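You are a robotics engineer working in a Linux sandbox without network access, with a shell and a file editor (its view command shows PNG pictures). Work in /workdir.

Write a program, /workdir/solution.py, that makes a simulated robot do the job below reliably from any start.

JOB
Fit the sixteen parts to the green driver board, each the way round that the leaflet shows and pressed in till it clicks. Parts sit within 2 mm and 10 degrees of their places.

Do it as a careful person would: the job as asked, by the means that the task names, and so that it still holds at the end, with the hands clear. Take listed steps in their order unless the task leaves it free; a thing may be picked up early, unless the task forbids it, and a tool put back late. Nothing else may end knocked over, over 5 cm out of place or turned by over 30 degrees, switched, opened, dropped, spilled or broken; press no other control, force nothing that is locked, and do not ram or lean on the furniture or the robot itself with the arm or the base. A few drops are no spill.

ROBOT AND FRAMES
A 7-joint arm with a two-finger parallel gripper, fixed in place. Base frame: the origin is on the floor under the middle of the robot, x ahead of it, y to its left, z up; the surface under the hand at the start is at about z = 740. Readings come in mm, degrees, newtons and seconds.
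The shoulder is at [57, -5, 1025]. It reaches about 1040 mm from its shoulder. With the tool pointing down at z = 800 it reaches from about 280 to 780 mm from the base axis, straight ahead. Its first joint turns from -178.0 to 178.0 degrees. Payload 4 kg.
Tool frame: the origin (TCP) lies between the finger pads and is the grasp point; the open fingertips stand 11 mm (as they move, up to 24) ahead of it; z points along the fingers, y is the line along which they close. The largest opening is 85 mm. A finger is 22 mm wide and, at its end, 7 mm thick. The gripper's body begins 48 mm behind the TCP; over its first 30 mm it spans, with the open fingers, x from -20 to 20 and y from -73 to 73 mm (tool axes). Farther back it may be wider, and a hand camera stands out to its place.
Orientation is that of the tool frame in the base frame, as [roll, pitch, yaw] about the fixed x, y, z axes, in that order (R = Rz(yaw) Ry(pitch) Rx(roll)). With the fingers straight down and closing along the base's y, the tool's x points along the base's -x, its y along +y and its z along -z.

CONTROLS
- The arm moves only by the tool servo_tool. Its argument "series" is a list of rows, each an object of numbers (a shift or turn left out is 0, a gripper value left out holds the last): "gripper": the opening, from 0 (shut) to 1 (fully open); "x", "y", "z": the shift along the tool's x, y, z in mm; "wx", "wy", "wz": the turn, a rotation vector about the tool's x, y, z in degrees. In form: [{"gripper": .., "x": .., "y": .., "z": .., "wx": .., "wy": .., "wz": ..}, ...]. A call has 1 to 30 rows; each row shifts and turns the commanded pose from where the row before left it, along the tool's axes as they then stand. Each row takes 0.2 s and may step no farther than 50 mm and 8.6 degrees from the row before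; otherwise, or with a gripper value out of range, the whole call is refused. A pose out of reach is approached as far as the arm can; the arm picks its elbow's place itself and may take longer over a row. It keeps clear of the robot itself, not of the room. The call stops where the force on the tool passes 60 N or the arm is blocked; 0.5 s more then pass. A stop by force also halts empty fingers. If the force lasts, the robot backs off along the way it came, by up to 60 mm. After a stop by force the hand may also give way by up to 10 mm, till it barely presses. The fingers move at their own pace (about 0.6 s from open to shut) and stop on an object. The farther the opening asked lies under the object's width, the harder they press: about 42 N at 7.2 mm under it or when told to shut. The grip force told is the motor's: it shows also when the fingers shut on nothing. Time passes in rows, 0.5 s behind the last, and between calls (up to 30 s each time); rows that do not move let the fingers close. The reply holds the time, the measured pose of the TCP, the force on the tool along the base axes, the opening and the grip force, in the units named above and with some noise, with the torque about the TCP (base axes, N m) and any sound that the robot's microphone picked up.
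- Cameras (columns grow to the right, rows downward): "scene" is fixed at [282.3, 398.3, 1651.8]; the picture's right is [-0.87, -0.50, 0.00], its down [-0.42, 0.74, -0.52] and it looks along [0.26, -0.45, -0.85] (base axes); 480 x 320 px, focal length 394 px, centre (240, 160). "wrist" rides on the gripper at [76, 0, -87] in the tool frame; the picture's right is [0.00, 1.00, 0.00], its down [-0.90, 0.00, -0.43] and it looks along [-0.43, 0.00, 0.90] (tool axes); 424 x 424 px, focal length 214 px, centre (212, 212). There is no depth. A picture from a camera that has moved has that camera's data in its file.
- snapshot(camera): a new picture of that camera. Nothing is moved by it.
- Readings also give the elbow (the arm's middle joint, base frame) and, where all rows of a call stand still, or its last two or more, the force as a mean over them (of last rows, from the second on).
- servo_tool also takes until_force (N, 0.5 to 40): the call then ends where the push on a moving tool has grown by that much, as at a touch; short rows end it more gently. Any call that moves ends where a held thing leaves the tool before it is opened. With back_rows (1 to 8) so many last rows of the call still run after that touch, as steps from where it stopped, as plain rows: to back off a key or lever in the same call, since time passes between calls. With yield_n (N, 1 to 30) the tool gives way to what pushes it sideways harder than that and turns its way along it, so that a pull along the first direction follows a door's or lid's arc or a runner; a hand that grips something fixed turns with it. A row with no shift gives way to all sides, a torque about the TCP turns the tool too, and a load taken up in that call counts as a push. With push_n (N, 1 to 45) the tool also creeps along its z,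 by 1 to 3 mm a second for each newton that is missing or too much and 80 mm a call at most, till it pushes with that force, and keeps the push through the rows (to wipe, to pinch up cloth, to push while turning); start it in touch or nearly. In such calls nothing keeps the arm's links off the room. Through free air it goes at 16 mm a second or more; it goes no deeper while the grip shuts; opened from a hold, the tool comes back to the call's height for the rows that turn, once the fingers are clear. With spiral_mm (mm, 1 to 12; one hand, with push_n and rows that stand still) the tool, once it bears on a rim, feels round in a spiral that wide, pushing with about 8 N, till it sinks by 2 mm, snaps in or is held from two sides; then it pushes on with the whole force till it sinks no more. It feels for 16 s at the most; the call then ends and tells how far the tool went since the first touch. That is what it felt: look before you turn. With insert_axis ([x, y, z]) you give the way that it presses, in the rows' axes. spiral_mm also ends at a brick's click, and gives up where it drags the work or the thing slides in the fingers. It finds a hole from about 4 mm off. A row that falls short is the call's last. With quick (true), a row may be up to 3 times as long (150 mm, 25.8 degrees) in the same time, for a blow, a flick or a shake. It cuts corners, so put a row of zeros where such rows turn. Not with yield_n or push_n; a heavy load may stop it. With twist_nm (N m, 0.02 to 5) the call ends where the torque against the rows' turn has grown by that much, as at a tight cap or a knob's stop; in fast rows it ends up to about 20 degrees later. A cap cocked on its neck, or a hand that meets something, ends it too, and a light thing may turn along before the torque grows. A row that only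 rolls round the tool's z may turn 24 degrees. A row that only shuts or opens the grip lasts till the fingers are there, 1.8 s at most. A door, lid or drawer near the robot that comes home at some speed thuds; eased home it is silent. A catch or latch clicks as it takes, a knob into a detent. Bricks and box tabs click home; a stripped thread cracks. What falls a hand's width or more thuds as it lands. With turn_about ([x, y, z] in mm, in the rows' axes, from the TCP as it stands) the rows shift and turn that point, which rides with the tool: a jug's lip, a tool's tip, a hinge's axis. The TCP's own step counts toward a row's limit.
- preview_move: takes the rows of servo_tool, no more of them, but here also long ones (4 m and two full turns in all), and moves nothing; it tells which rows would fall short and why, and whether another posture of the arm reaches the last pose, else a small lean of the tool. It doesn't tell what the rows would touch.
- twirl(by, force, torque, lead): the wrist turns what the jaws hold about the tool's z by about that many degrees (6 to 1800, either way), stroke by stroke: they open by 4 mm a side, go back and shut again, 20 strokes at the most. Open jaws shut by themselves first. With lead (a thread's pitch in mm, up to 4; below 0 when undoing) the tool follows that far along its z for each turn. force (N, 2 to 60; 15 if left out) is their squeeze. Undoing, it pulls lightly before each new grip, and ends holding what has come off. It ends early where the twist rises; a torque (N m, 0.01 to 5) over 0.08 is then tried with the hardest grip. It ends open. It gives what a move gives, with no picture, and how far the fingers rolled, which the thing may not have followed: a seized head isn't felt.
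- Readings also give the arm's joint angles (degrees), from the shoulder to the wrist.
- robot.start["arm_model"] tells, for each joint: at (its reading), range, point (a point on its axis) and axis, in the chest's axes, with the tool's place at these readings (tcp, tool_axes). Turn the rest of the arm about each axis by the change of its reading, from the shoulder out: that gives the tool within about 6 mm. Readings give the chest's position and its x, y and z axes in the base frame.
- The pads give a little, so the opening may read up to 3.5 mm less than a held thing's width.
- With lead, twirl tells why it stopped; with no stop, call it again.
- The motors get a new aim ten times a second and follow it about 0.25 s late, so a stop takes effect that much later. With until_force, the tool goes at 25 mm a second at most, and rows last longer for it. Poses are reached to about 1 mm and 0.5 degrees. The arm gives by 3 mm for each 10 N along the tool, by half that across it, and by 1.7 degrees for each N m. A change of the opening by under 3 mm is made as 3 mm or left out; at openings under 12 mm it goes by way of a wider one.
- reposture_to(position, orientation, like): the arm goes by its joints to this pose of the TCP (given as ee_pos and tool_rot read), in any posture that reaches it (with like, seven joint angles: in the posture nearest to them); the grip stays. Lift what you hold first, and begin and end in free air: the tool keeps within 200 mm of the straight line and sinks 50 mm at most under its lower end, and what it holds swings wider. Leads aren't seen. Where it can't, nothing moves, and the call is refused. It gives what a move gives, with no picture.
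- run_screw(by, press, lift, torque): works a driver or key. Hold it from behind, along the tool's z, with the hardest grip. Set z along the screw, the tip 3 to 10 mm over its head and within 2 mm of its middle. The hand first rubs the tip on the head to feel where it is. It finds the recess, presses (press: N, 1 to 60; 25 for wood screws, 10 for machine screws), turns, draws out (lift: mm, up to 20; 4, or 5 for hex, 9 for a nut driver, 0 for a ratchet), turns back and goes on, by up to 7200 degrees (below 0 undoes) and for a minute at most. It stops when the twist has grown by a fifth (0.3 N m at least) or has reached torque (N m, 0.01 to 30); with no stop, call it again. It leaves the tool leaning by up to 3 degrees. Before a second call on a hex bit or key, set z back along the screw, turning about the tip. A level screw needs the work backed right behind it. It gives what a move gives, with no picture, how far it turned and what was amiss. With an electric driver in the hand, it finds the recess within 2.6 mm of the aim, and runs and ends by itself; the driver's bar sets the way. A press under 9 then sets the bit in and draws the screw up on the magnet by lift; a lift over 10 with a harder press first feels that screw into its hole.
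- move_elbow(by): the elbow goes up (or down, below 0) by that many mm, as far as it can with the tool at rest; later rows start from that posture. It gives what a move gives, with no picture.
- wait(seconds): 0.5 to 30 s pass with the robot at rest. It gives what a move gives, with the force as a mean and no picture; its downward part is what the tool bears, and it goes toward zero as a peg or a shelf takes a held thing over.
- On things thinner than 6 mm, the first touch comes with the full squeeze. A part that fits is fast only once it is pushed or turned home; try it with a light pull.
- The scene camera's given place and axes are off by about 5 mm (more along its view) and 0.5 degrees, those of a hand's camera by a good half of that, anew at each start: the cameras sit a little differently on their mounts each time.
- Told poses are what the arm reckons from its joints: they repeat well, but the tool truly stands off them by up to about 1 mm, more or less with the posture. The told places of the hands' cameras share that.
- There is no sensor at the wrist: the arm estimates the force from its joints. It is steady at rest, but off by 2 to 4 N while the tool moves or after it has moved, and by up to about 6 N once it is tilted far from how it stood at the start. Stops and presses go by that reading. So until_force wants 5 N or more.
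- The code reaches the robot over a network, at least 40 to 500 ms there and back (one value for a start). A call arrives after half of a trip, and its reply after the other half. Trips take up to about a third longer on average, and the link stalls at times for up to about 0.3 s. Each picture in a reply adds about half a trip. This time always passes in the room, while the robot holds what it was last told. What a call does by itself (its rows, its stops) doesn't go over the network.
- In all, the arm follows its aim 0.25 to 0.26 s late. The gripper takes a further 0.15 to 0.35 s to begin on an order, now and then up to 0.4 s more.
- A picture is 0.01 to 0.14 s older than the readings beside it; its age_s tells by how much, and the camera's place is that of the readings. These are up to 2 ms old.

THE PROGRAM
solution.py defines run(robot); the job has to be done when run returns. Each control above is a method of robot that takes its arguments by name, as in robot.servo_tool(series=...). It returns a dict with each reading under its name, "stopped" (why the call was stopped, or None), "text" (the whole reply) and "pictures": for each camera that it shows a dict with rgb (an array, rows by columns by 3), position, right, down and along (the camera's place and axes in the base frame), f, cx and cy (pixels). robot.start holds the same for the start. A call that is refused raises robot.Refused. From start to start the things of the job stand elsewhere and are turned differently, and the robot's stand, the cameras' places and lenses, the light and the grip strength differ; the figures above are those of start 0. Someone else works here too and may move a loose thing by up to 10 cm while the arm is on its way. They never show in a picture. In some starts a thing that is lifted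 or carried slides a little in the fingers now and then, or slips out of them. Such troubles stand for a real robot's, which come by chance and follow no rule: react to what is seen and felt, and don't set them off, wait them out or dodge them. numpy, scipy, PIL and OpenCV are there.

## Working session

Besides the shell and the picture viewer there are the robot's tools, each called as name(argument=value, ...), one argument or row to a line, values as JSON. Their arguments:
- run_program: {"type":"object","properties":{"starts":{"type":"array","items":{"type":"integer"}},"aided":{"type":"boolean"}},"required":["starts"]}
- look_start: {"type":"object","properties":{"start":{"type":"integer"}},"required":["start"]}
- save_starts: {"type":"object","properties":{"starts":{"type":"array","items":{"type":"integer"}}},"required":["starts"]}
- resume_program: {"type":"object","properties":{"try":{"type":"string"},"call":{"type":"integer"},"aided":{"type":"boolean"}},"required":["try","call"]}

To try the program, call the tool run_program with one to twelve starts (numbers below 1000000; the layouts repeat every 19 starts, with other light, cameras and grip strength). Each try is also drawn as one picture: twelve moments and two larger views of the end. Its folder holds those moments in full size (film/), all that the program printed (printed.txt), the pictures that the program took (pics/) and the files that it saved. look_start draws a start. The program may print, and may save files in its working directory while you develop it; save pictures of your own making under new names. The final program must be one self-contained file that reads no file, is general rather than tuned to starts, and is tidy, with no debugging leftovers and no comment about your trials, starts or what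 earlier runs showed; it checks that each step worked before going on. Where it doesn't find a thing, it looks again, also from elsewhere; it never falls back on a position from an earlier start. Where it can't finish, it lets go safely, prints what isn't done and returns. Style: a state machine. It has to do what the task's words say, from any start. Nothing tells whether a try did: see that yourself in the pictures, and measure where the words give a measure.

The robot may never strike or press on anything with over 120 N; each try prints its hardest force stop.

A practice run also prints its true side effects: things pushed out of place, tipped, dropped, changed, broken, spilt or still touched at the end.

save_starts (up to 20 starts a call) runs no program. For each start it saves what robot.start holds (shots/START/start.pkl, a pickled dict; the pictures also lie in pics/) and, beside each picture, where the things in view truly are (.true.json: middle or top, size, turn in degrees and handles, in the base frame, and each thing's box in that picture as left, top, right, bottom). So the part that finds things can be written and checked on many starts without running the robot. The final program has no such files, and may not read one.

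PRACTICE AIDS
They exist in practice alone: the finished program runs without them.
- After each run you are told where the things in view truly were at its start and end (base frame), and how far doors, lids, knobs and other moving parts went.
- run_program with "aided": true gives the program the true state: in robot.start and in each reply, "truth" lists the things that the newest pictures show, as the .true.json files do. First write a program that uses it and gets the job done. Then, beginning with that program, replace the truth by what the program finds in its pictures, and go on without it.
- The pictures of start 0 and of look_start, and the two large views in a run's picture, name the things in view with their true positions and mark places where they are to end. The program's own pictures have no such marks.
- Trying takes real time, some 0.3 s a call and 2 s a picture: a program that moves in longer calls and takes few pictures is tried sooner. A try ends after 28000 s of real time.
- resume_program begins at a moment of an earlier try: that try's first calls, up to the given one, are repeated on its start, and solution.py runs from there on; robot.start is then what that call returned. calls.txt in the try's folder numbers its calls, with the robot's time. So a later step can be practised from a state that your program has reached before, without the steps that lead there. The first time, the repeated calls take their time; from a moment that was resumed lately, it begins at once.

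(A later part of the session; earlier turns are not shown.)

View /workdir/pics/a.png

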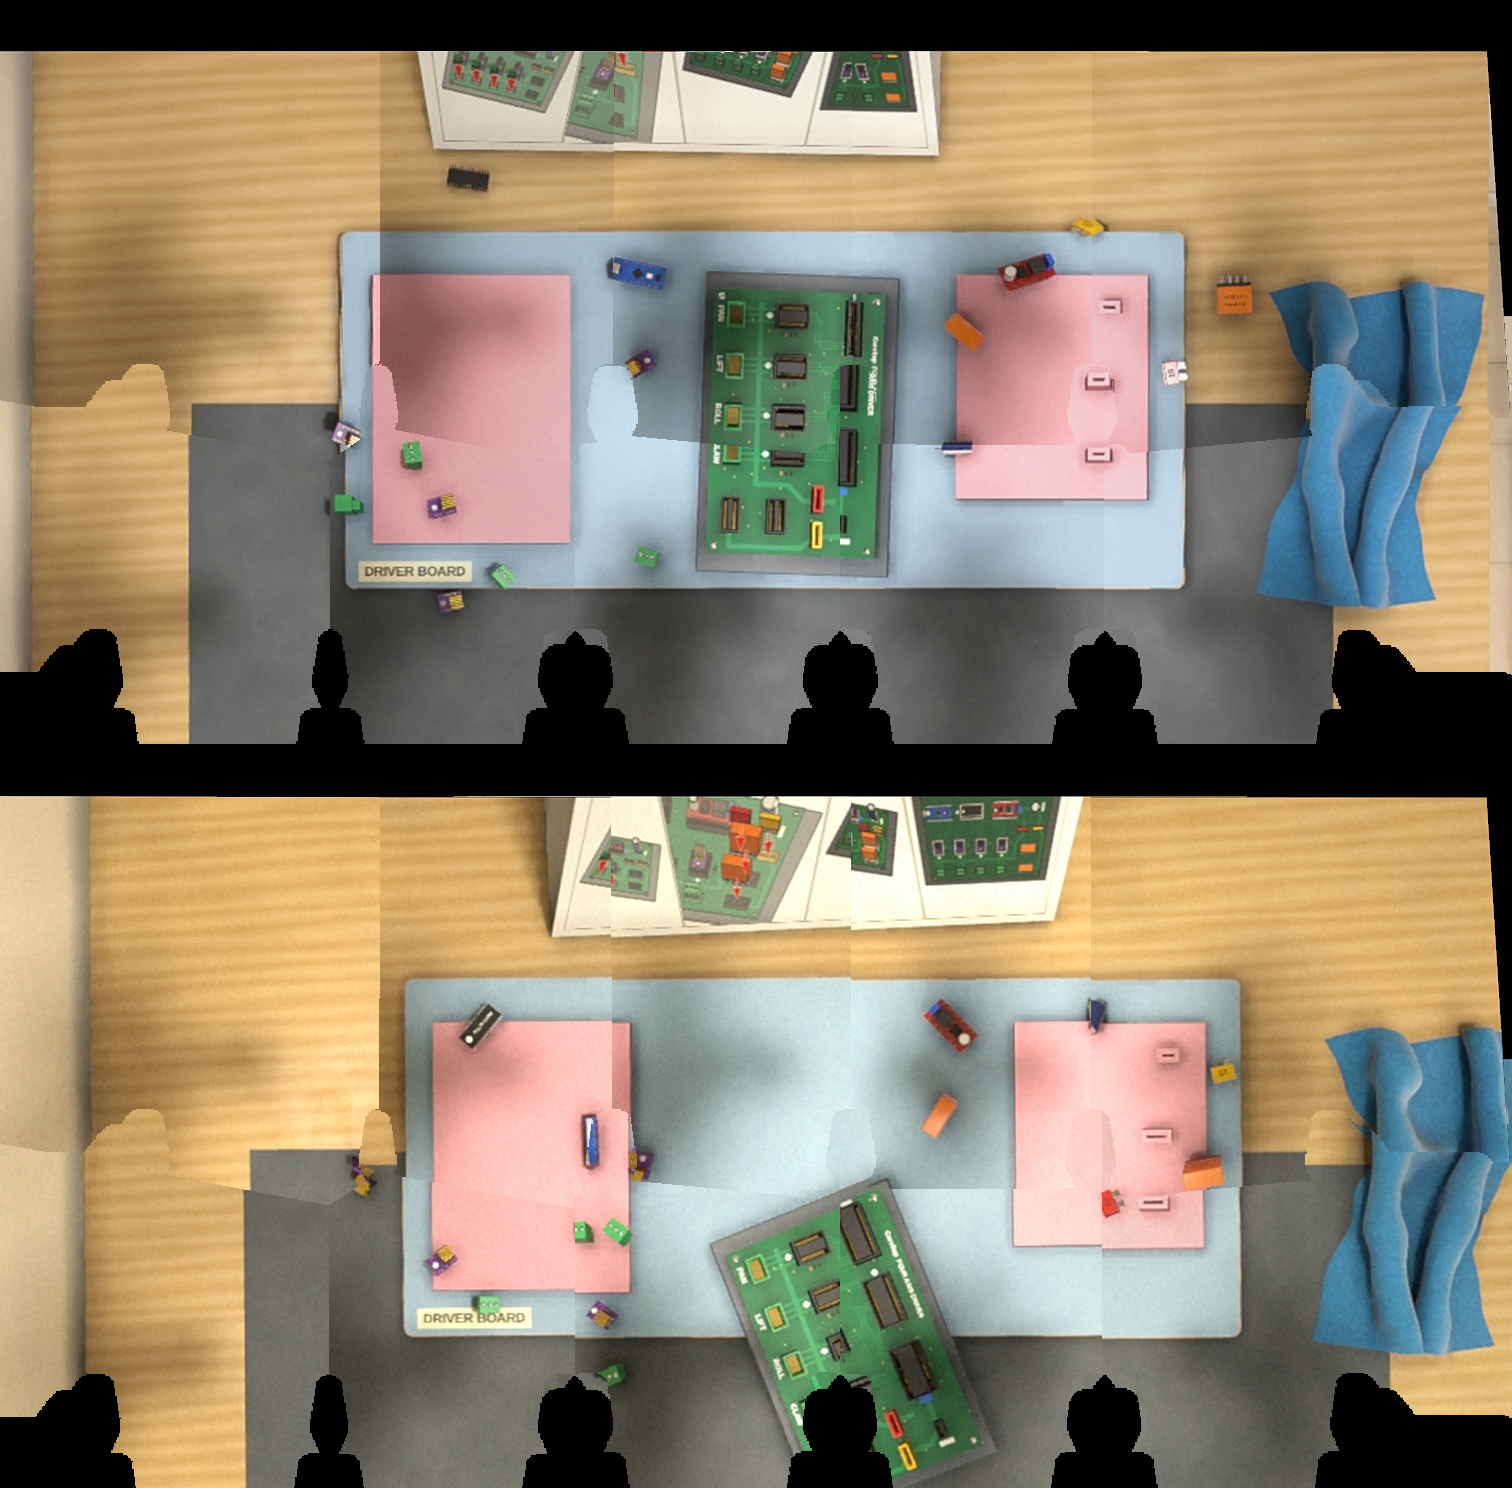

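run_program(
  starts=[19,20,21,23,25,26,27,28,29],
  aided=true,
)

```text
start 19: the program ran to its end; ended at 530 s after 226 calls; force stops 0; side effects: none; picture: runs/008_start19/film.png
truly, at the start (base frame, mm): driver board middle [514.0, -128.0, 761.0], turned 59.0 degrees; controller module middle [762.0, -160.0, 756.0], turned -137.0 degrees; pulse timer chip middle [693.0, 250.0, 760.0], turned -136.0 degrees; power module middle [694.0, -102.0, 759.0], turned -63.0 degrees; capacitor middle [550.0, -338.0, 757.0], turned 56.0 degrees; motor driver middle [742.0, 79.0, 759.0], turned 28.0 degrees; terminal plug middle [532.0, 130.0, 757.0], turned 172.0 degrees; motor driver middle [623.0, 54.0, 759.0], turned 152.0 degrees; terminal plug middle [610.0, 298.0, 759.0], turned 2.0 degrees; motor driver middle [590.0, 224.0, 765.0], turned -25.0 degrees; terminal plug middle [610.0, 331.0, 750.0], turned -118.0 degrees; motor driver middle [474.0, 161.0, 750.0], turned 163.0 degrees; terminal plug middle [534.0, 215.0, 759.0], turned 146.0 degrees; relay middle [798.0, -55.0, 765.0], turned -114.0 degrees; red fuse middle [672.0, -397.0, 747.0], turned 96.0 degrees; relay middle [794.0, -369.0, 765.0], turned 150.0 degrees
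truly, at the end (base frame, mm): driver board middle [514.0, -128.0, 761.0], turned 59.0 degrees; controller module middle [762.0, -160.0, 756.0], turned -137.0 degrees; pulse timer chip middle [693.0, 250.0, 760.0], turned -136.0 degrees; power module middle [743.0, -80.0, 759.0], turned -64.0 degrees; capacitor middle [550.0, -338.0, 757.0], turned 56.0 degrees; motor driver middle [742.0, 79.0, 759.0], turned 28.0 degrees; terminal plug middle [532.0, 130.0, 757.0], turned 172.0 degrees; motor driver middle [623.0, 54.0, 759.0], turned 152.0 degrees; terminal plug middle [610.0, 298.0, 759.0], turned 2.0 degrees; motor driver middle [590.0, 224.0, 765.0], turned -25.0 degrees; terminal plug middle [610.0, 331.0, 750.0], turned -118.0 degrees; motor driver middle [474.0, 161.0, 750.0], turned 163.0 degrees; terminal plug middle [534.0, 215.0, 759.0], turned 146.0 degrees; relay middle [798.0, -55.0, 765.0], turned -114.0 degrees; red fuse middle [672.0, -397.0, 747.0], turned 96.0 degrees; relay middle [794.0, -369.0, 765.0], turned 150.0 degrees
yellow (np.float32(1.4321933), array([ 725.61413685, -368.76741048,  753.        ]))

start 20: the program ran to its end; ended at 406 s after 226 calls; force stops 0; side effects: none; picture: runs/008_start20/film.png
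truly, at the start (base frame, mm): driver board middle [586.0, 146.0, 761.0], turned 100.0 degrees; controller module middle [756.0, 77.0, 756.0], turned 86.0 degrees; pulse timer chip middle [798.0, 392.0, 754.0], turned 56.0 degrees; power module middle [714.0, -23.0, 765.0], turned 88.0 degrees; capacitor middle [683.0, -79.0, 763.0], turned 26.0 degrees; motor driver middle [802.0, 225.0, 759.0], turned -34.0 degrees; terminal plug middle [572.0, 328.0, 765.0], turned 38.0 degrees; motor driver middle [686.0, 510.0, 759.0], turned -18.0 degrees; terminal plug middle [627.0, 363.0, 765.0], turned -122.0 degrees; motor driver middle [553.0, 460.0, 765.0], turned -90.0 degrees; terminal plug middle [520.0, 489.0, 759.0], turned -103.0 degrees; motor driver middle [626.0, 526.0, 750.0], turned -106.0 degrees; terminal plug middle [514.0, 419.0, 759.0], turned 117.0 degrees; relay middle [748.0, 149.0, 765.0], turned 105.0 degrees; red fuse middle [565.0, -172.0, 751.0], turned 139.0 degrees; relay middle [530.0, -143.0, 765.0], turned 129.0 degrees
truly, at the end (base frame, mm): driver board middle [586.0, 146.0, 761.0], turned 100.0 degrees; controller module middle [756.0, 77.0, 756.0], turned 86.0 degrees; pulse timer chip middle [798.0, 392.0, 754.0], turned 56.0 degrees; power module middle [714.0, -23.0, 765.0], turned 88.0 degrees; capacitor middle [683.0, -79.0, 763.0], turned 26.0 degrees; motor driver middle [802.0, 225.0, 759.0], turned -34.0 degrees; terminal plug middle [572.0, 328.0, 765.0], turned 38.0 degrees; motor driver middle [686.0, 510.0, 759.0], turned -18.0 degrees; terminal plug middle [627.0, 363.0, 765.0], turned -122.0 degrees; motor driver middle [626.0, 526.0, 750.0], turned -106.0 degrees; relay middle [748.0, 149.0, 765.0], turned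 105.0 degrees; red fuse middle [565.0, -172.0, 751.0], turned 139.0 degrees; relay middle [530.0, -143.0, 765.0], turned 129.0 degrees; yellow fuse middle [625.0, -157.0, 757.0], turned 51.0 degrees; driver project board middle [655.0, 165.0, 751.0], turned -90.0 degrees; leaflet middle [931.0, 183.0, 873.0], turned -91.0 degrees
yellow (np.float32(1.4835641), array([ 631.93948098, -153.81596373,  753.        ]))

start 21: the program ran to its end; ended at 505 s after 220 calls; force stops 0; side effects: none; picture: runs/008_start21/film.png
truly, at the start (base frame, mm): driver board middle [504.0, -23.0, 760.0], turned 117.0 degrees; controller module middle [717.0, 103.0, 756.0], turned -38.0 degrees; pulse timer chip middle [676.0, 277.0, 760.0], turned 147.0 degrees; power module middle [679.0, -36.0, 759.0], turned 145.0 degrees; capacitor middle [494.0, -315.0, 749.0], turned -105.0 degrees; motor driver middle [785.0, 104.0, 759.0], turned -51.0 degrees; terminal plug middle [799.0, 209.0, 759.0], turned 130.0 degrees; motor driver middle [782.0, 250.0, 759.0], turned -174.0 degrees; terminal plug middle [582.0, 273.0, 765.0], turned 33.0 degrees; motor driver middle [621.0, 265.0, 765.0], turned -74.0 degrees; terminal plug middle [604.0, 345.0, 746.0], turned 7.0 degrees; motor driver middle [517.0, 206.0, 759.0], turned -123.0 degrees; terminal plug middle [518.0, 248.0, 757.0], turned 28.0 degrees; relay middle [715.0, 50.0, 765.0], turned -103.0 degrees; red fuse middle [568.0, -331.0, 754.0], turned 50.0 degrees; relay middle [730.0, -256.0, 771.0], turned -76.0 degrees
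truly, at the end (base frame, mm): driver board middle [504.0, -23.0, 760.0], turned 117.0 degrees; controller module middle [717.0, 103.0, 756.0], turned -38.0 degrees; pulse timer chip middle [676.0, 277.0, 760.0], turned 147.0 degrees; power module middle [679.0, -36.0, 759.0], turned 145.0 degrees; capacitor middle [494.0, -315.0, 749.0], turned -105.0 degrees; motor driver middle [785.0, 104.0, 759.0], turned -51.0 degrees; terminal plug middle [799.0, 209.0, 759.0], turned 130.0 degrees; motor driver middle [782.0, 250.0, 759.0], turned -174.0 degrees; terminal plug middle [582.0, 273.0, 765.0], turned 33.0 degrees; motor driver middle [603.0, 165.0, 765.0], turned -61.0 degrees; terminal plug middle [604.0, 345.0, 746.0], turned 7.0 degrees; motor driver middle [517.0, 206.0, 759.0], turned -123.0 degrees; terminal plug middle [518.0, 248.0, 757.0], turned 28.0 degrees; relay middle [715.0, 50.0, 765.0], turned -103.0 degrees; red fuse middle [568.0, -331.0, 754.0], turned 50.0 degrees; relay middle [730.0, -256.0, 771.0], turned -76.0 degrees
yellow (np.float32(1.4110036), array([ 565.11627824, -292.39546779,  753.        ]))

start 23: the program ran to its end; ended at 396 s after 220 calls; force stops 0; side effects: none; picture: runs/008_start23/film.png
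truly, at the start (base frame, mm): driver board middle [539.0, -31.0, 759.0], turned 9.0 degrees; controller module middle [776.0, 132.0, 759.0], turned -130.0 degrees; pulse timer chip middle [781.0, 272.0, 754.0], turned -72.0 degrees; power module middle [785.0, -82.0, 759.0], turned 15.0 degrees; capacitor middle [712.0, -307.0, 763.0], turned -96.0 degrees; motor driver middle [767.0, 11.0, 759.0], turned 7.0 degrees; motor driver middle [556.0, 114.0, 762.0], turned 0.0 degrees; terminal plug middle [480.0, 233.0, 750.0], turned 42.0 degrees; motor driver middle [572.0, 329.0, 750.0], turned -59.0 degrees; terminal plug middle [608.0, 362.0, 750.0], turned -170.0 degrees; motor driver middle [473.0, 157.0, 750.0], turned -74.0 degrees; terminal plug middle [525.0, 274.0, 755.0], turned -96.0 degrees; relay middle [742.0, -161.0, 765.0], turned 37.0 degrees; red fuse middle [602.0, -223.0, 757.0], turned -5.0 degrees; relay middle [528.0, -309.0, 765.0], turned 50.0 degrees; yellow fuse middle [557.0, -247.0, 751.0], turned 109.0 degrees
truly, at the end (base frame, mm): driver board middle [539.0, -31.0, 759.0], turned 9.0 degrees; controller module middle [776.0, 132.0, 759.0], turned -130.0 degrees; pulse timer chip middle [781.0, 272.0, 754.0], turned -72.0 degrees; power module middle [785.0, -82.0, 759.0], turned 15.0 degrees; capacitor middle [712.0, -307.0, 763.0], turned -96.0 degrees; motor driver middle [767.0, 11.0, 759.0], turned 7.0 degrees; terminal plug middle [717.0, 226.0, 765.0], turned -134.0 degrees; motor driver middle [556.0, 114.0, 762.0], turned 0.0 degrees; terminal plug middle [480.0, 233.0, 750.0], turned 42.0 degrees; motor driver middle [572.0, 329.0, 750.0], turned -59.0 degrees; terminal plug middle [608.0, 362.0, 750.0], turned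 -170.0 degrees; motor driver middle [473.0, 157.0, 750.0], turned -74.0 degrees; terminal plug middle [525.0, 274.0, 755.0], turned -96.0 degrees; relay middle [742.0, -161.0, 765.0], turned 37.0 degrees; red fuse middle [602.0, -223.0, 757.0], turned -5.0 degrees; relay middle [528.0, -309.0, 765.0], turned 50.0 degrees
yellow (np.float32(1.4508834), array([ 557.24014188, -248.18798185,  753.        ]))

start 25: the program ran to its end; ended at 463 s after 224 calls; force stops 0; side effects: none; picture: runs/008_start25/film.png
truly, at the start (base frame, mm): driver board middle [566.0, 57.0, 760.0], turned 20.0 degrees; controller module middle [771.0, 145.0, 756.0], turned 154.0 degrees; pulse timer chip middle [664.0, 399.0, 745.0], turned 131.0 degrees; power module middle [756.0, 33.0, 759.0], turned 34.0 degrees; capacitor middle [617.0, -91.0, 757.0], turned 85.0 degrees; motor driver middle [842.0, 204.0, 747.0], turned -165.0 degrees; terminal plug middle [661.0, 258.0, 765.0], turned 86.0 degrees; motor driver middle [790.0, 250.0, 759.0], turned -80.0 degrees; terminal plug middle [631.0, 277.0, 765.0], turned 154.0 degrees; motor driver middle [510.0, 200.0, 759.0], turned 86.0 degrees; terminal plug middle [579.0, 351.0, 759.0], turned 76.0 degrees; motor driver middle [532.0, 313.0, 762.0], turned 102.0 degrees; terminal plug middle [521.0, 258.0, 759.0], turned -163.0 degrees; relay middle [676.0, -128.0, 765.0], turned -58.0 degrees; red fuse middle [514.0, -147.0, 751.0], turned 26.0 degrees; relay middle [528.0, -226.0, 765.0], turned -124.0 degrees
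truly, at the end (base frame, mm): driver board middle [566.0, 57.0, 760.0], turned 20.0 degrees; pulse timer chip middle [664.0, 399.0, 745.0], turned 131.0 degrees; power module middle [724.0, 102.0, 759.0], turned 51.0 degrees; motor driver middle [842.0, 204.0, 747.0], turned -165.0 degrees; terminal plug middle [661.0, 258.0, 765.0], turned 86.0 degrees; motor driver middle [790.0, 250.0, 759.0], turned -80.0 degrees; terminal plug middle [631.0, 277.0, 765.0], turned 154.0 degrees; motor driver middle [510.0, 200.0, 759.0], turned 86.0 degrees; terminal plug middle [579.0, 351.0, 759.0], turned 76.0 degrees; motor driver middle [532.0, 313.0, 762.0], turned 102.0 degrees; terminal plug middle [521.0, 258.0, 759.0], turned -163.0 degrees; driver project board middle [655.0, 15.0, 751.0], turned -90.0 degrees
yellow (np.float32(1.4967126), array([ 817.26821353, -287.80742664,  753.        ]))

start 26: the program ran to its end; ended at 514 s after 226 calls; force stops 0; side effects: none; picture: runs/008_start26/film.png
truly, at the start (base frame, mm): driver board middle [590.0, 88.0, 761.0], turned 24.0 degrees; controller module middle [663.0, 280.0, 762.0], turned -65.0 degrees; pulse timer chip middle [658.0, 430.0, 750.0], turned -86.0 degrees; power module middle [743.0, -79.0, 759.0], turned 3.0 degrees; capacitor middle [730.0, -275.0, 757.0], turned 180.0 degrees; motor driver middle [782.0, 207.0, 759.0], turned -126.0 degrees; terminal plug middle [783.0, 338.0, 755.0], turned 95.0 degrees; motor driver middle [715.0, 398.0, 763.0], turned -172.0 degrees; terminal plug middle [570.0, 329.0, 765.0], turned -122.0 degrees; motor driver middle [487.0, 364.0, 747.0], turned -120.0 degrees; terminal plug middle [473.0, 300.0, 750.0], turned -107.0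 degrees; motor driver middle [620.0, 408.0, 759.0], turned -53.0 degrees; terminal plug middle [524.0, 379.0, 759.0], turned -173.0 degrees; relay middle [761.0, 1.0, 765.0], turned -69.0 degrees; red fuse middle [521.0, -126.0, 751.0], turned -90.0 degrees; relay middle [646.0, -230.0, 771.0], turned 7.0 degrees
truly, at the end (base frame, mm): driver board middle [590.0, 88.0, 761.0], turned 24.0 degrees; controller module middle [663.0, 280.0, 762.0], turned -65.0 degrees; pulse timer chip middle [658.0, 430.0, 750.0], turned -86.0 degrees; power module middle [743.0, -79.0, 759.0], turned 3.0 degrees; capacitor middle [730.0, -275.0, 757.0], turned 180.0 degrees; motor driver middle [782.0, 207.0, 759.0], turned -126.0 degrees; terminal plug middle [783.0, 338.0, 755.0], turned 95.0 degrees; motor driver middle [715.0, 398.0, 763.0], turned -172.0 degrees; terminal plug middle [570.0, 329.0, 765.0], turned -122.0 degrees; motor driver middle [620.0, 408.0, 759.0], turned -53.0 degrees; relay middle [761.0, 1.0, 765.0], turned -69.0 degrees; red fuse middle [521.0, -126.0, 751.0], turned -90.0 degrees; relay middle [646.0, -230.0, 771.0], turned 7.0 degrees; yellow fuse middle [664.0, -273.0, 751.0], turned -110.0 degrees; driver project board middle [655.0, 65.0, 751.0], turned -90.0 degrees
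yellow (np.float32(1.5541191), array([ 662.86125634, -270.06305419,  753.        ]))

start 27: the program ran to its end; ended at 476 s after 226 calls; force stops 0; side effects: none; picture: runs/008_start27/film.png
truly, at the start (base frame, mm): driver board middle [597.0, -60.0, 760.0], turned 180.0 degrees; controller module middle [757.0, 51.0, 756.0], turned -165.0 degrees; pulse timer chip middle [640.0, 63.0, 754.0], turned 172.0 degrees; power module middle [767.0, -61.0, 759.0], turned -139.0 degrees; capacitor middle [480.0, -268.0, 748.0], turned 176.0 degrees; motor driver middle [831.0, 92.0, 747.0], turned 179.0 degrees; terminal plug middle [565.0, 163.0, 759.0], turned 143.0 degrees; motor driver middle [797.0, 308.0, 759.0], turned -72.0 degrees; terminal plug middle [604.0, 286.0, 765.0], turned 79.0 degrees; motor driver middle [590.0, 198.0, 765.0], turned -68.0 degrees; terminal plug middle [571.0, 301.0, 765.0], turned 146.0 degrees; motor driver middle [531.0, 287.0, 759.0], turned -106.0 degrees; terminal plug middle [577.0, 359.0, 759.0], turned -7.0 degrees; relay middle [756.0, -162.0, 771.0], turned -1.0 degrees; red fuse middle [568.0, -174.0, 751.0], turned -115.0 degrees; relay middle [629.0, -354.0, 746.0], turned 11.0 degrees
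truly, at the end (base frame, mm): driver board middle [597.0, -60.0, 760.0], turned 180.0 degrees; controller module middle [757.0, 51.0, 756.0], turned -165.0 degrees; pulse timer chip middle [640.0, 63.0, 754.0], turned 172.0 degrees; power module middle [767.0, -61.0, 759.0], turned -139.0 degrees; motor driver middle [831.0, 92.0, 747.0], turned 179.0 degrees; motor driver middle [797.0, 308.0, 759.0], turned -72.0 degrees; terminal plug middle [604.0, 286.0, 765.0], turned 79.0 degrees; terminal plug middle [571.0, 301.0, 765.0], turned 146.0 degrees; motor driver middle [531.0, 287.0, 759.0], turned -106.0 degrees; terminal plug middle [577.0, 359.0, 759.0], turned -7.0 degrees; relay middle [756.0, -162.0, 771.0], turned -1.0 degrees; relay middle [629.0, -354.0, 746.0], turned 11.0 degrees; driver project board middle [655.0, 15.0, 751.0], turned -90.0 degrees
yellow (np.float32(1.4470701), array([ 537.18985401, -318.02204858,  753.        ]))

start 28: the program ran to its end; ended at 450 s after 226 calls; force stops 0; side effects: none; picture: runs/008_start28/film.png
truly, at the start (base frame, mm): driver board middle [620.0, 142.0, 761.0], turned -14.0 degrees; controller module middle [729.0, 318.0, 759.0], turned 177.0 degrees; pulse timer chip middle [789.0, 414.0, 754.0], turned 124.0 degrees; power module middle [774.0, -38.0, 763.0], turned -9.0 degrees; capacitor middle [520.0, -62.0, 757.0], turned -153.0 degrees; motor driver middle [788.0, 311.0, 759.0], turned 158.0 degrees; terminal plug middle [637.0, 302.0, 757.0], turned 108.0 degrees; terminal plug middle [560.0, 505.0, 757.0], turned -85.0 degrees; motor driver middle [516.0, 462.0, 759.0], turned -44.0 degrees; terminal plug middle [617.0, 403.0, 765.0], turned 37.0 degrees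; motor driver middle [620.0, 443.0, 765.0], turned 97.0 degrees; terminal plug middle [482.0, 348.0, 750.0], turned 172.0 degrees; relay middle [790.0, 64.0, 765.0], turned -175.0 degrees; red fuse middle [583.0, -9.0, 757.0], turned -57.0 degrees; relay middle [574.0, -214.0, 746.0], turned -122.0 degrees; yellow fuse middle [757.0, -174.0, 751.0], turned -54.0 degrees
truly, at the end (base frame, mm): driver board middle [620.0, 142.0, 761.0], turned -14.0 degrees; controller module middle [729.0, 318.0, 759.0], turned 177.0 degrees; pulse timer chip middle [789.0, 414.0, 754.0], turned 124.0 degrees; power module middle [774.0, -38.0, 763.0], turned -9.0 degrees; capacitor middle [520.0, -62.0, 757.0], turned -153.0 degrees; motor driver middle [788.0, 311.0, 759.0], turned 158.0 degrees; terminal plug middle [637.0, 302.0, 757.0], turned 108.0 degrees; terminal plug middle [560.0, 505.0, 757.0], turned -85.0 degrees; motor driver middle [516.0, 462.0, 759.0], turned -44.0 degrees; terminal plug middle [617.0, 403.0, 765.0], turned 37.0 degrees; motor driver middle [620.0, 443.0, 765.0], turned 97.0 degrees; terminal plug middle [482.0, 348.0, 750.0], turned 172.0 degrees; relay middle [790.0, 64.0, 765.0], turned -175.0 degrees; red fuse middle [583.0, -9.0, 757.0], turned -57.0 degrees; relay middle [574.0, -214.0, 746.0], turned -122.0 degrees; yellow fuse middle [757.0, -174.0, 751.0], turned -54.0 degrees
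yellow (np.float32(1.5257592), array([ 749.58714868, -169.84716376,  753.        ]))

start 29: the program ran to its end; ended at 429 s after 226 calls; force stops 0; side effects: none; picture: runs/008_start29/film.png
truly, at the start (base frame, mm): driver board middle [587.0, -12.0, 760.0], turned -166.0 degrees; controller module middle [740.0, 166.0, 762.0], turned -84.0 degrees; pulse timer chip middle [649.0, 254.0, 760.0], turned -83.0 degrees; power module middle [749.0, -245.0, 765.0], turned 0.0 degrees; capacitor middle [658.0, -322.0, 763.0], turned 24.0 degrees; motor driver middle [794.0, 163.0, 759.0], turned 107.0 degrees; terminal plug middle [778.0, 194.0, 759.0], turned 168.0 degrees; motor driver middle [705.0, 309.0, 759.0], turned 141.0 degrees; terminal plug middle [597.0, 285.0, 765.0], turned 21.0 degrees; motor driver middle [598.0, 159.0, 765.0], turned -16.0 degrees; terminal plug middle [505.0, 156.0, 759.0], turned -133.0 degrees; motor driver middle [474.0, 221.0, 750.0], turned 170.0 degrees; terminal plug middle [523.0, 204.0, 759.0], turned 43.0 degrees; relay middle [793.0, 63.0, 765.0], turned 25.0 degrees; red fuse middle [644.0, -336.0, 757.0], turned 119.0 degrees; relay middle [630.0, -187.0, 765.0], turned -15.0 degrees
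truly, at the end (base frame, mm): driver board middle [587.0, -12.0, 760.0], turned -166.0 degrees; controller module middle [740.0, 166.0, 762.0], turned -84.0 degrees; pulse timer chip middle [649.0, 254.0, 760.0], turned -83.0 degrees; power module middle [749.0, -245.0, 765.0], turned 0.0 degrees; capacitor middle [658.0, -322.0, 763.0], turned 24.0 degrees; motor driver middle [794.0, 163.0, 759.0], turned 107.0 degrees; terminal plug middle [778.0, 194.0, 759.0], turned 168.0 degrees; motor driver middle [705.0, 309.0, 759.0], turned 141.0 degrees; terminal plug middle [597.0, 285.0, 765.0], turned 21.0 degrees; motor driver middle [598.0, 159.0, 765.0], turned -16.0 degrees; terminal plug middle [505.0, 156.0, 759.0], turned -133.0 degrees; motor driver middle [474.0, 221.0, 750.0], turned 170.0 degrees; terminal plug middle [523.0, 204.0, 759.0], turned 43.0 degrees; relay middle [793.0, 63.0, 765.0], turned 25.0 degrees; red fuse middle [644.0, -336.0, 757.0], turned 119.0 degrees; relay middle [630.0, -187.0, 765.0], turned -15.0 degrees
yellow (np.float32(1.4270096), array([ 634.41647882, -242.1380613 ,  753.        ]))
```

```bash
sed -n 21,30p /tmp/load.txt
```

```text
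0.27 0.16 0.09 2/164 1767
USER       PID %CPU %MEM    VSZ   RSS TTY      STAT START   TIME COMMAND
0.19 0.15 0.09 2/164 1772
USER       PID %CPU %MEM    VSZ   RSS TTY      STAT START   TIME COMMAND
```

```bash
cd /workdir && ls -la . src dev runs
```

```text
.:
total 64
drwxr-xr-x  8 agent agent  4096 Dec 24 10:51 .
drwxr-xr-x 22 root  root   4096 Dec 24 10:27 ..
drwxr-xr-x  2 agent agent  4096 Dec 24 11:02 dev
-rw-r--r--  1 agent agent   675 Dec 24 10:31 dump.py
drwxr-xr-x  2 agent agent  4096 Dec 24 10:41 pics
drwxr-xr-x 18 agent agent  4096 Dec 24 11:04 runs
drwxr-xr-x 21 agent agent  4096 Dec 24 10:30 shots
-rw-r--r--  1 agent agent 22053 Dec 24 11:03 solution.py
drwxr-xr-x  2 agent agent  4096 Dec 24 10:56 src
drwxr-xr-x  3 agent agent  4096 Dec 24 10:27 start0

dev:
total 112
drwxr-xr-x 2 agent agent 4096 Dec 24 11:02 .
drwxr-xr-x 8 agent agent 4096 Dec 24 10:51 ..
-rw-r--r-- 1 agent agent 5364 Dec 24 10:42 ba0.pkl
-rw-r--r-- 1 agent agent 2228 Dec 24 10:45 base.py
-rw-r--r-- 1 agent agent 2273 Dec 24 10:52 dims.py
-rw-r--r-- 1 agent agent  553 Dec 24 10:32 e1.py
-rw-r--r-- 1 agent agent 1313 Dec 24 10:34 e2.py
-rw-r--r-- 1 agent agent 2272 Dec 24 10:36 e3.py
-rw-r--r-- 1 agent agent 1494 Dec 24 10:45 e4.py
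-rw-r--r-- 1 agent agent 4466 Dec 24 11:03 e5.py
-rw-r--r-- 1 agent agent 2246 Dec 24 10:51 fit0.py
-rw-r--r-- 1 agent agent 1241 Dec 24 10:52 fit1.py
-rw-r--r-- 1 agent agent  835 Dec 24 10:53 fit2.py
-rw-r--r-- 1 agent agent 2344 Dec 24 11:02 lib.py
-rw-r--r-- 1 agent agent 4236 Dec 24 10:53 models.py
-rw-r--r-- 1 agent agent 1510 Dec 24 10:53 params.json
-rw-r--r-- 1 agent agent 1626 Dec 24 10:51 poses0.pkl
-rw-r--r-- 1 agent agent  607 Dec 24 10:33 t1.py
-rw-r--r-- 1 agent agent  872 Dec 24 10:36 t2.py
-rw-r--r-- 1 agent agent 1063 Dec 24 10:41 t3.py
-rw-r--r-- 1 agent agent 3048 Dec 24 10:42 t4.py
-rw-r--r-- 1 agent agent 1717 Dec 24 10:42 t5.py
-rw-r--r-- 1 agent agent 1352 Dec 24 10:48 t6.py
-rw-r--r-- 1 agent agent  919 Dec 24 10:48 t7.py
-rw-r--r-- 1 agent agent  163 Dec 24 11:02 t8.py

runs:
total 72
drwxr-xr-x 18 agent agent 4096 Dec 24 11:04 .
drwxr-xr-x  8 agent agent 4096 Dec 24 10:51 ..
drwxr-xr-x  3 agent agent 4096 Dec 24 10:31 002_start1
drwxr-xr-x  4 agent agent 4096 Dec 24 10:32 003_start0
drwxr-xr-x  4 agent agent 4096 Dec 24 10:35 004_start0
drwxr-xr-x  4 agent agent 4096 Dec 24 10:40 005_start0
drwxr-xr-x  4 agent agent 4096 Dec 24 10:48 006_start0
drwxr-xr-x  4 agent agent 4096 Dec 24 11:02 007_start22
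drwxr-xr-x  4 agent agent 4096 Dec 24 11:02 007_start24
drwxr-xr-x  4 agent agent 4096 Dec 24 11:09 008_start19
drwxr-xr-x  4 agent agent 4096 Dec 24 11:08 008_start20
drwxr-xr-x  4 agent agent 4096 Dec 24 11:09 008_start21
drwxr-xr-x  4 agent agent 4096 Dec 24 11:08 008_start23
drwxr-xr-x  4 agent agent 4096 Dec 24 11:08 008_start25
drwxr-xr-x  4 agent agent 4096 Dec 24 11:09 008_start26
drwxr-xr-x  4 agent agent 4096 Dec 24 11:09 008_start27
drwxr-xr-x  4 agent agent 4096 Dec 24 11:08 008_start28
drwxr-xr-x  4 agent agent 4096 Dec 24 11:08 008_start29

src:
total 32
drwxr-xr-x 2 agent agent 4096 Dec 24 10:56 .
drwxr-xr-x 8 agent agent 4096 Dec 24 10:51 ..
-rw-r--r-- 1 agent agent 1915 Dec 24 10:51 a_head.py
-rw-r--r-- 1 agent agent 5778 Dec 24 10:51 b_shape.py
-rw-r--r-- 1 agent agent 7335 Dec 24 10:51 d_fit.py
-rw-r--r-- 1 agent agent 2559 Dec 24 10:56 g_arm.py
IK posture() in src/g_arm.py matches robot to 2deg; reposture_to(like=) works (20deg/s, settles). Servo line lags ~2-3mm at reply when arm is stretched. Keep prints SHORT in runs (tool output echoes them); write logs to files. ~3 min real per 75 pictures.
Tray 700x300 with 2 pink pads fixed; glare can whiten parts. Dataset runs (dev/e5.py, load(dir) in dev/lib.py): runs/007_*, 008_*, 009_*.
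```

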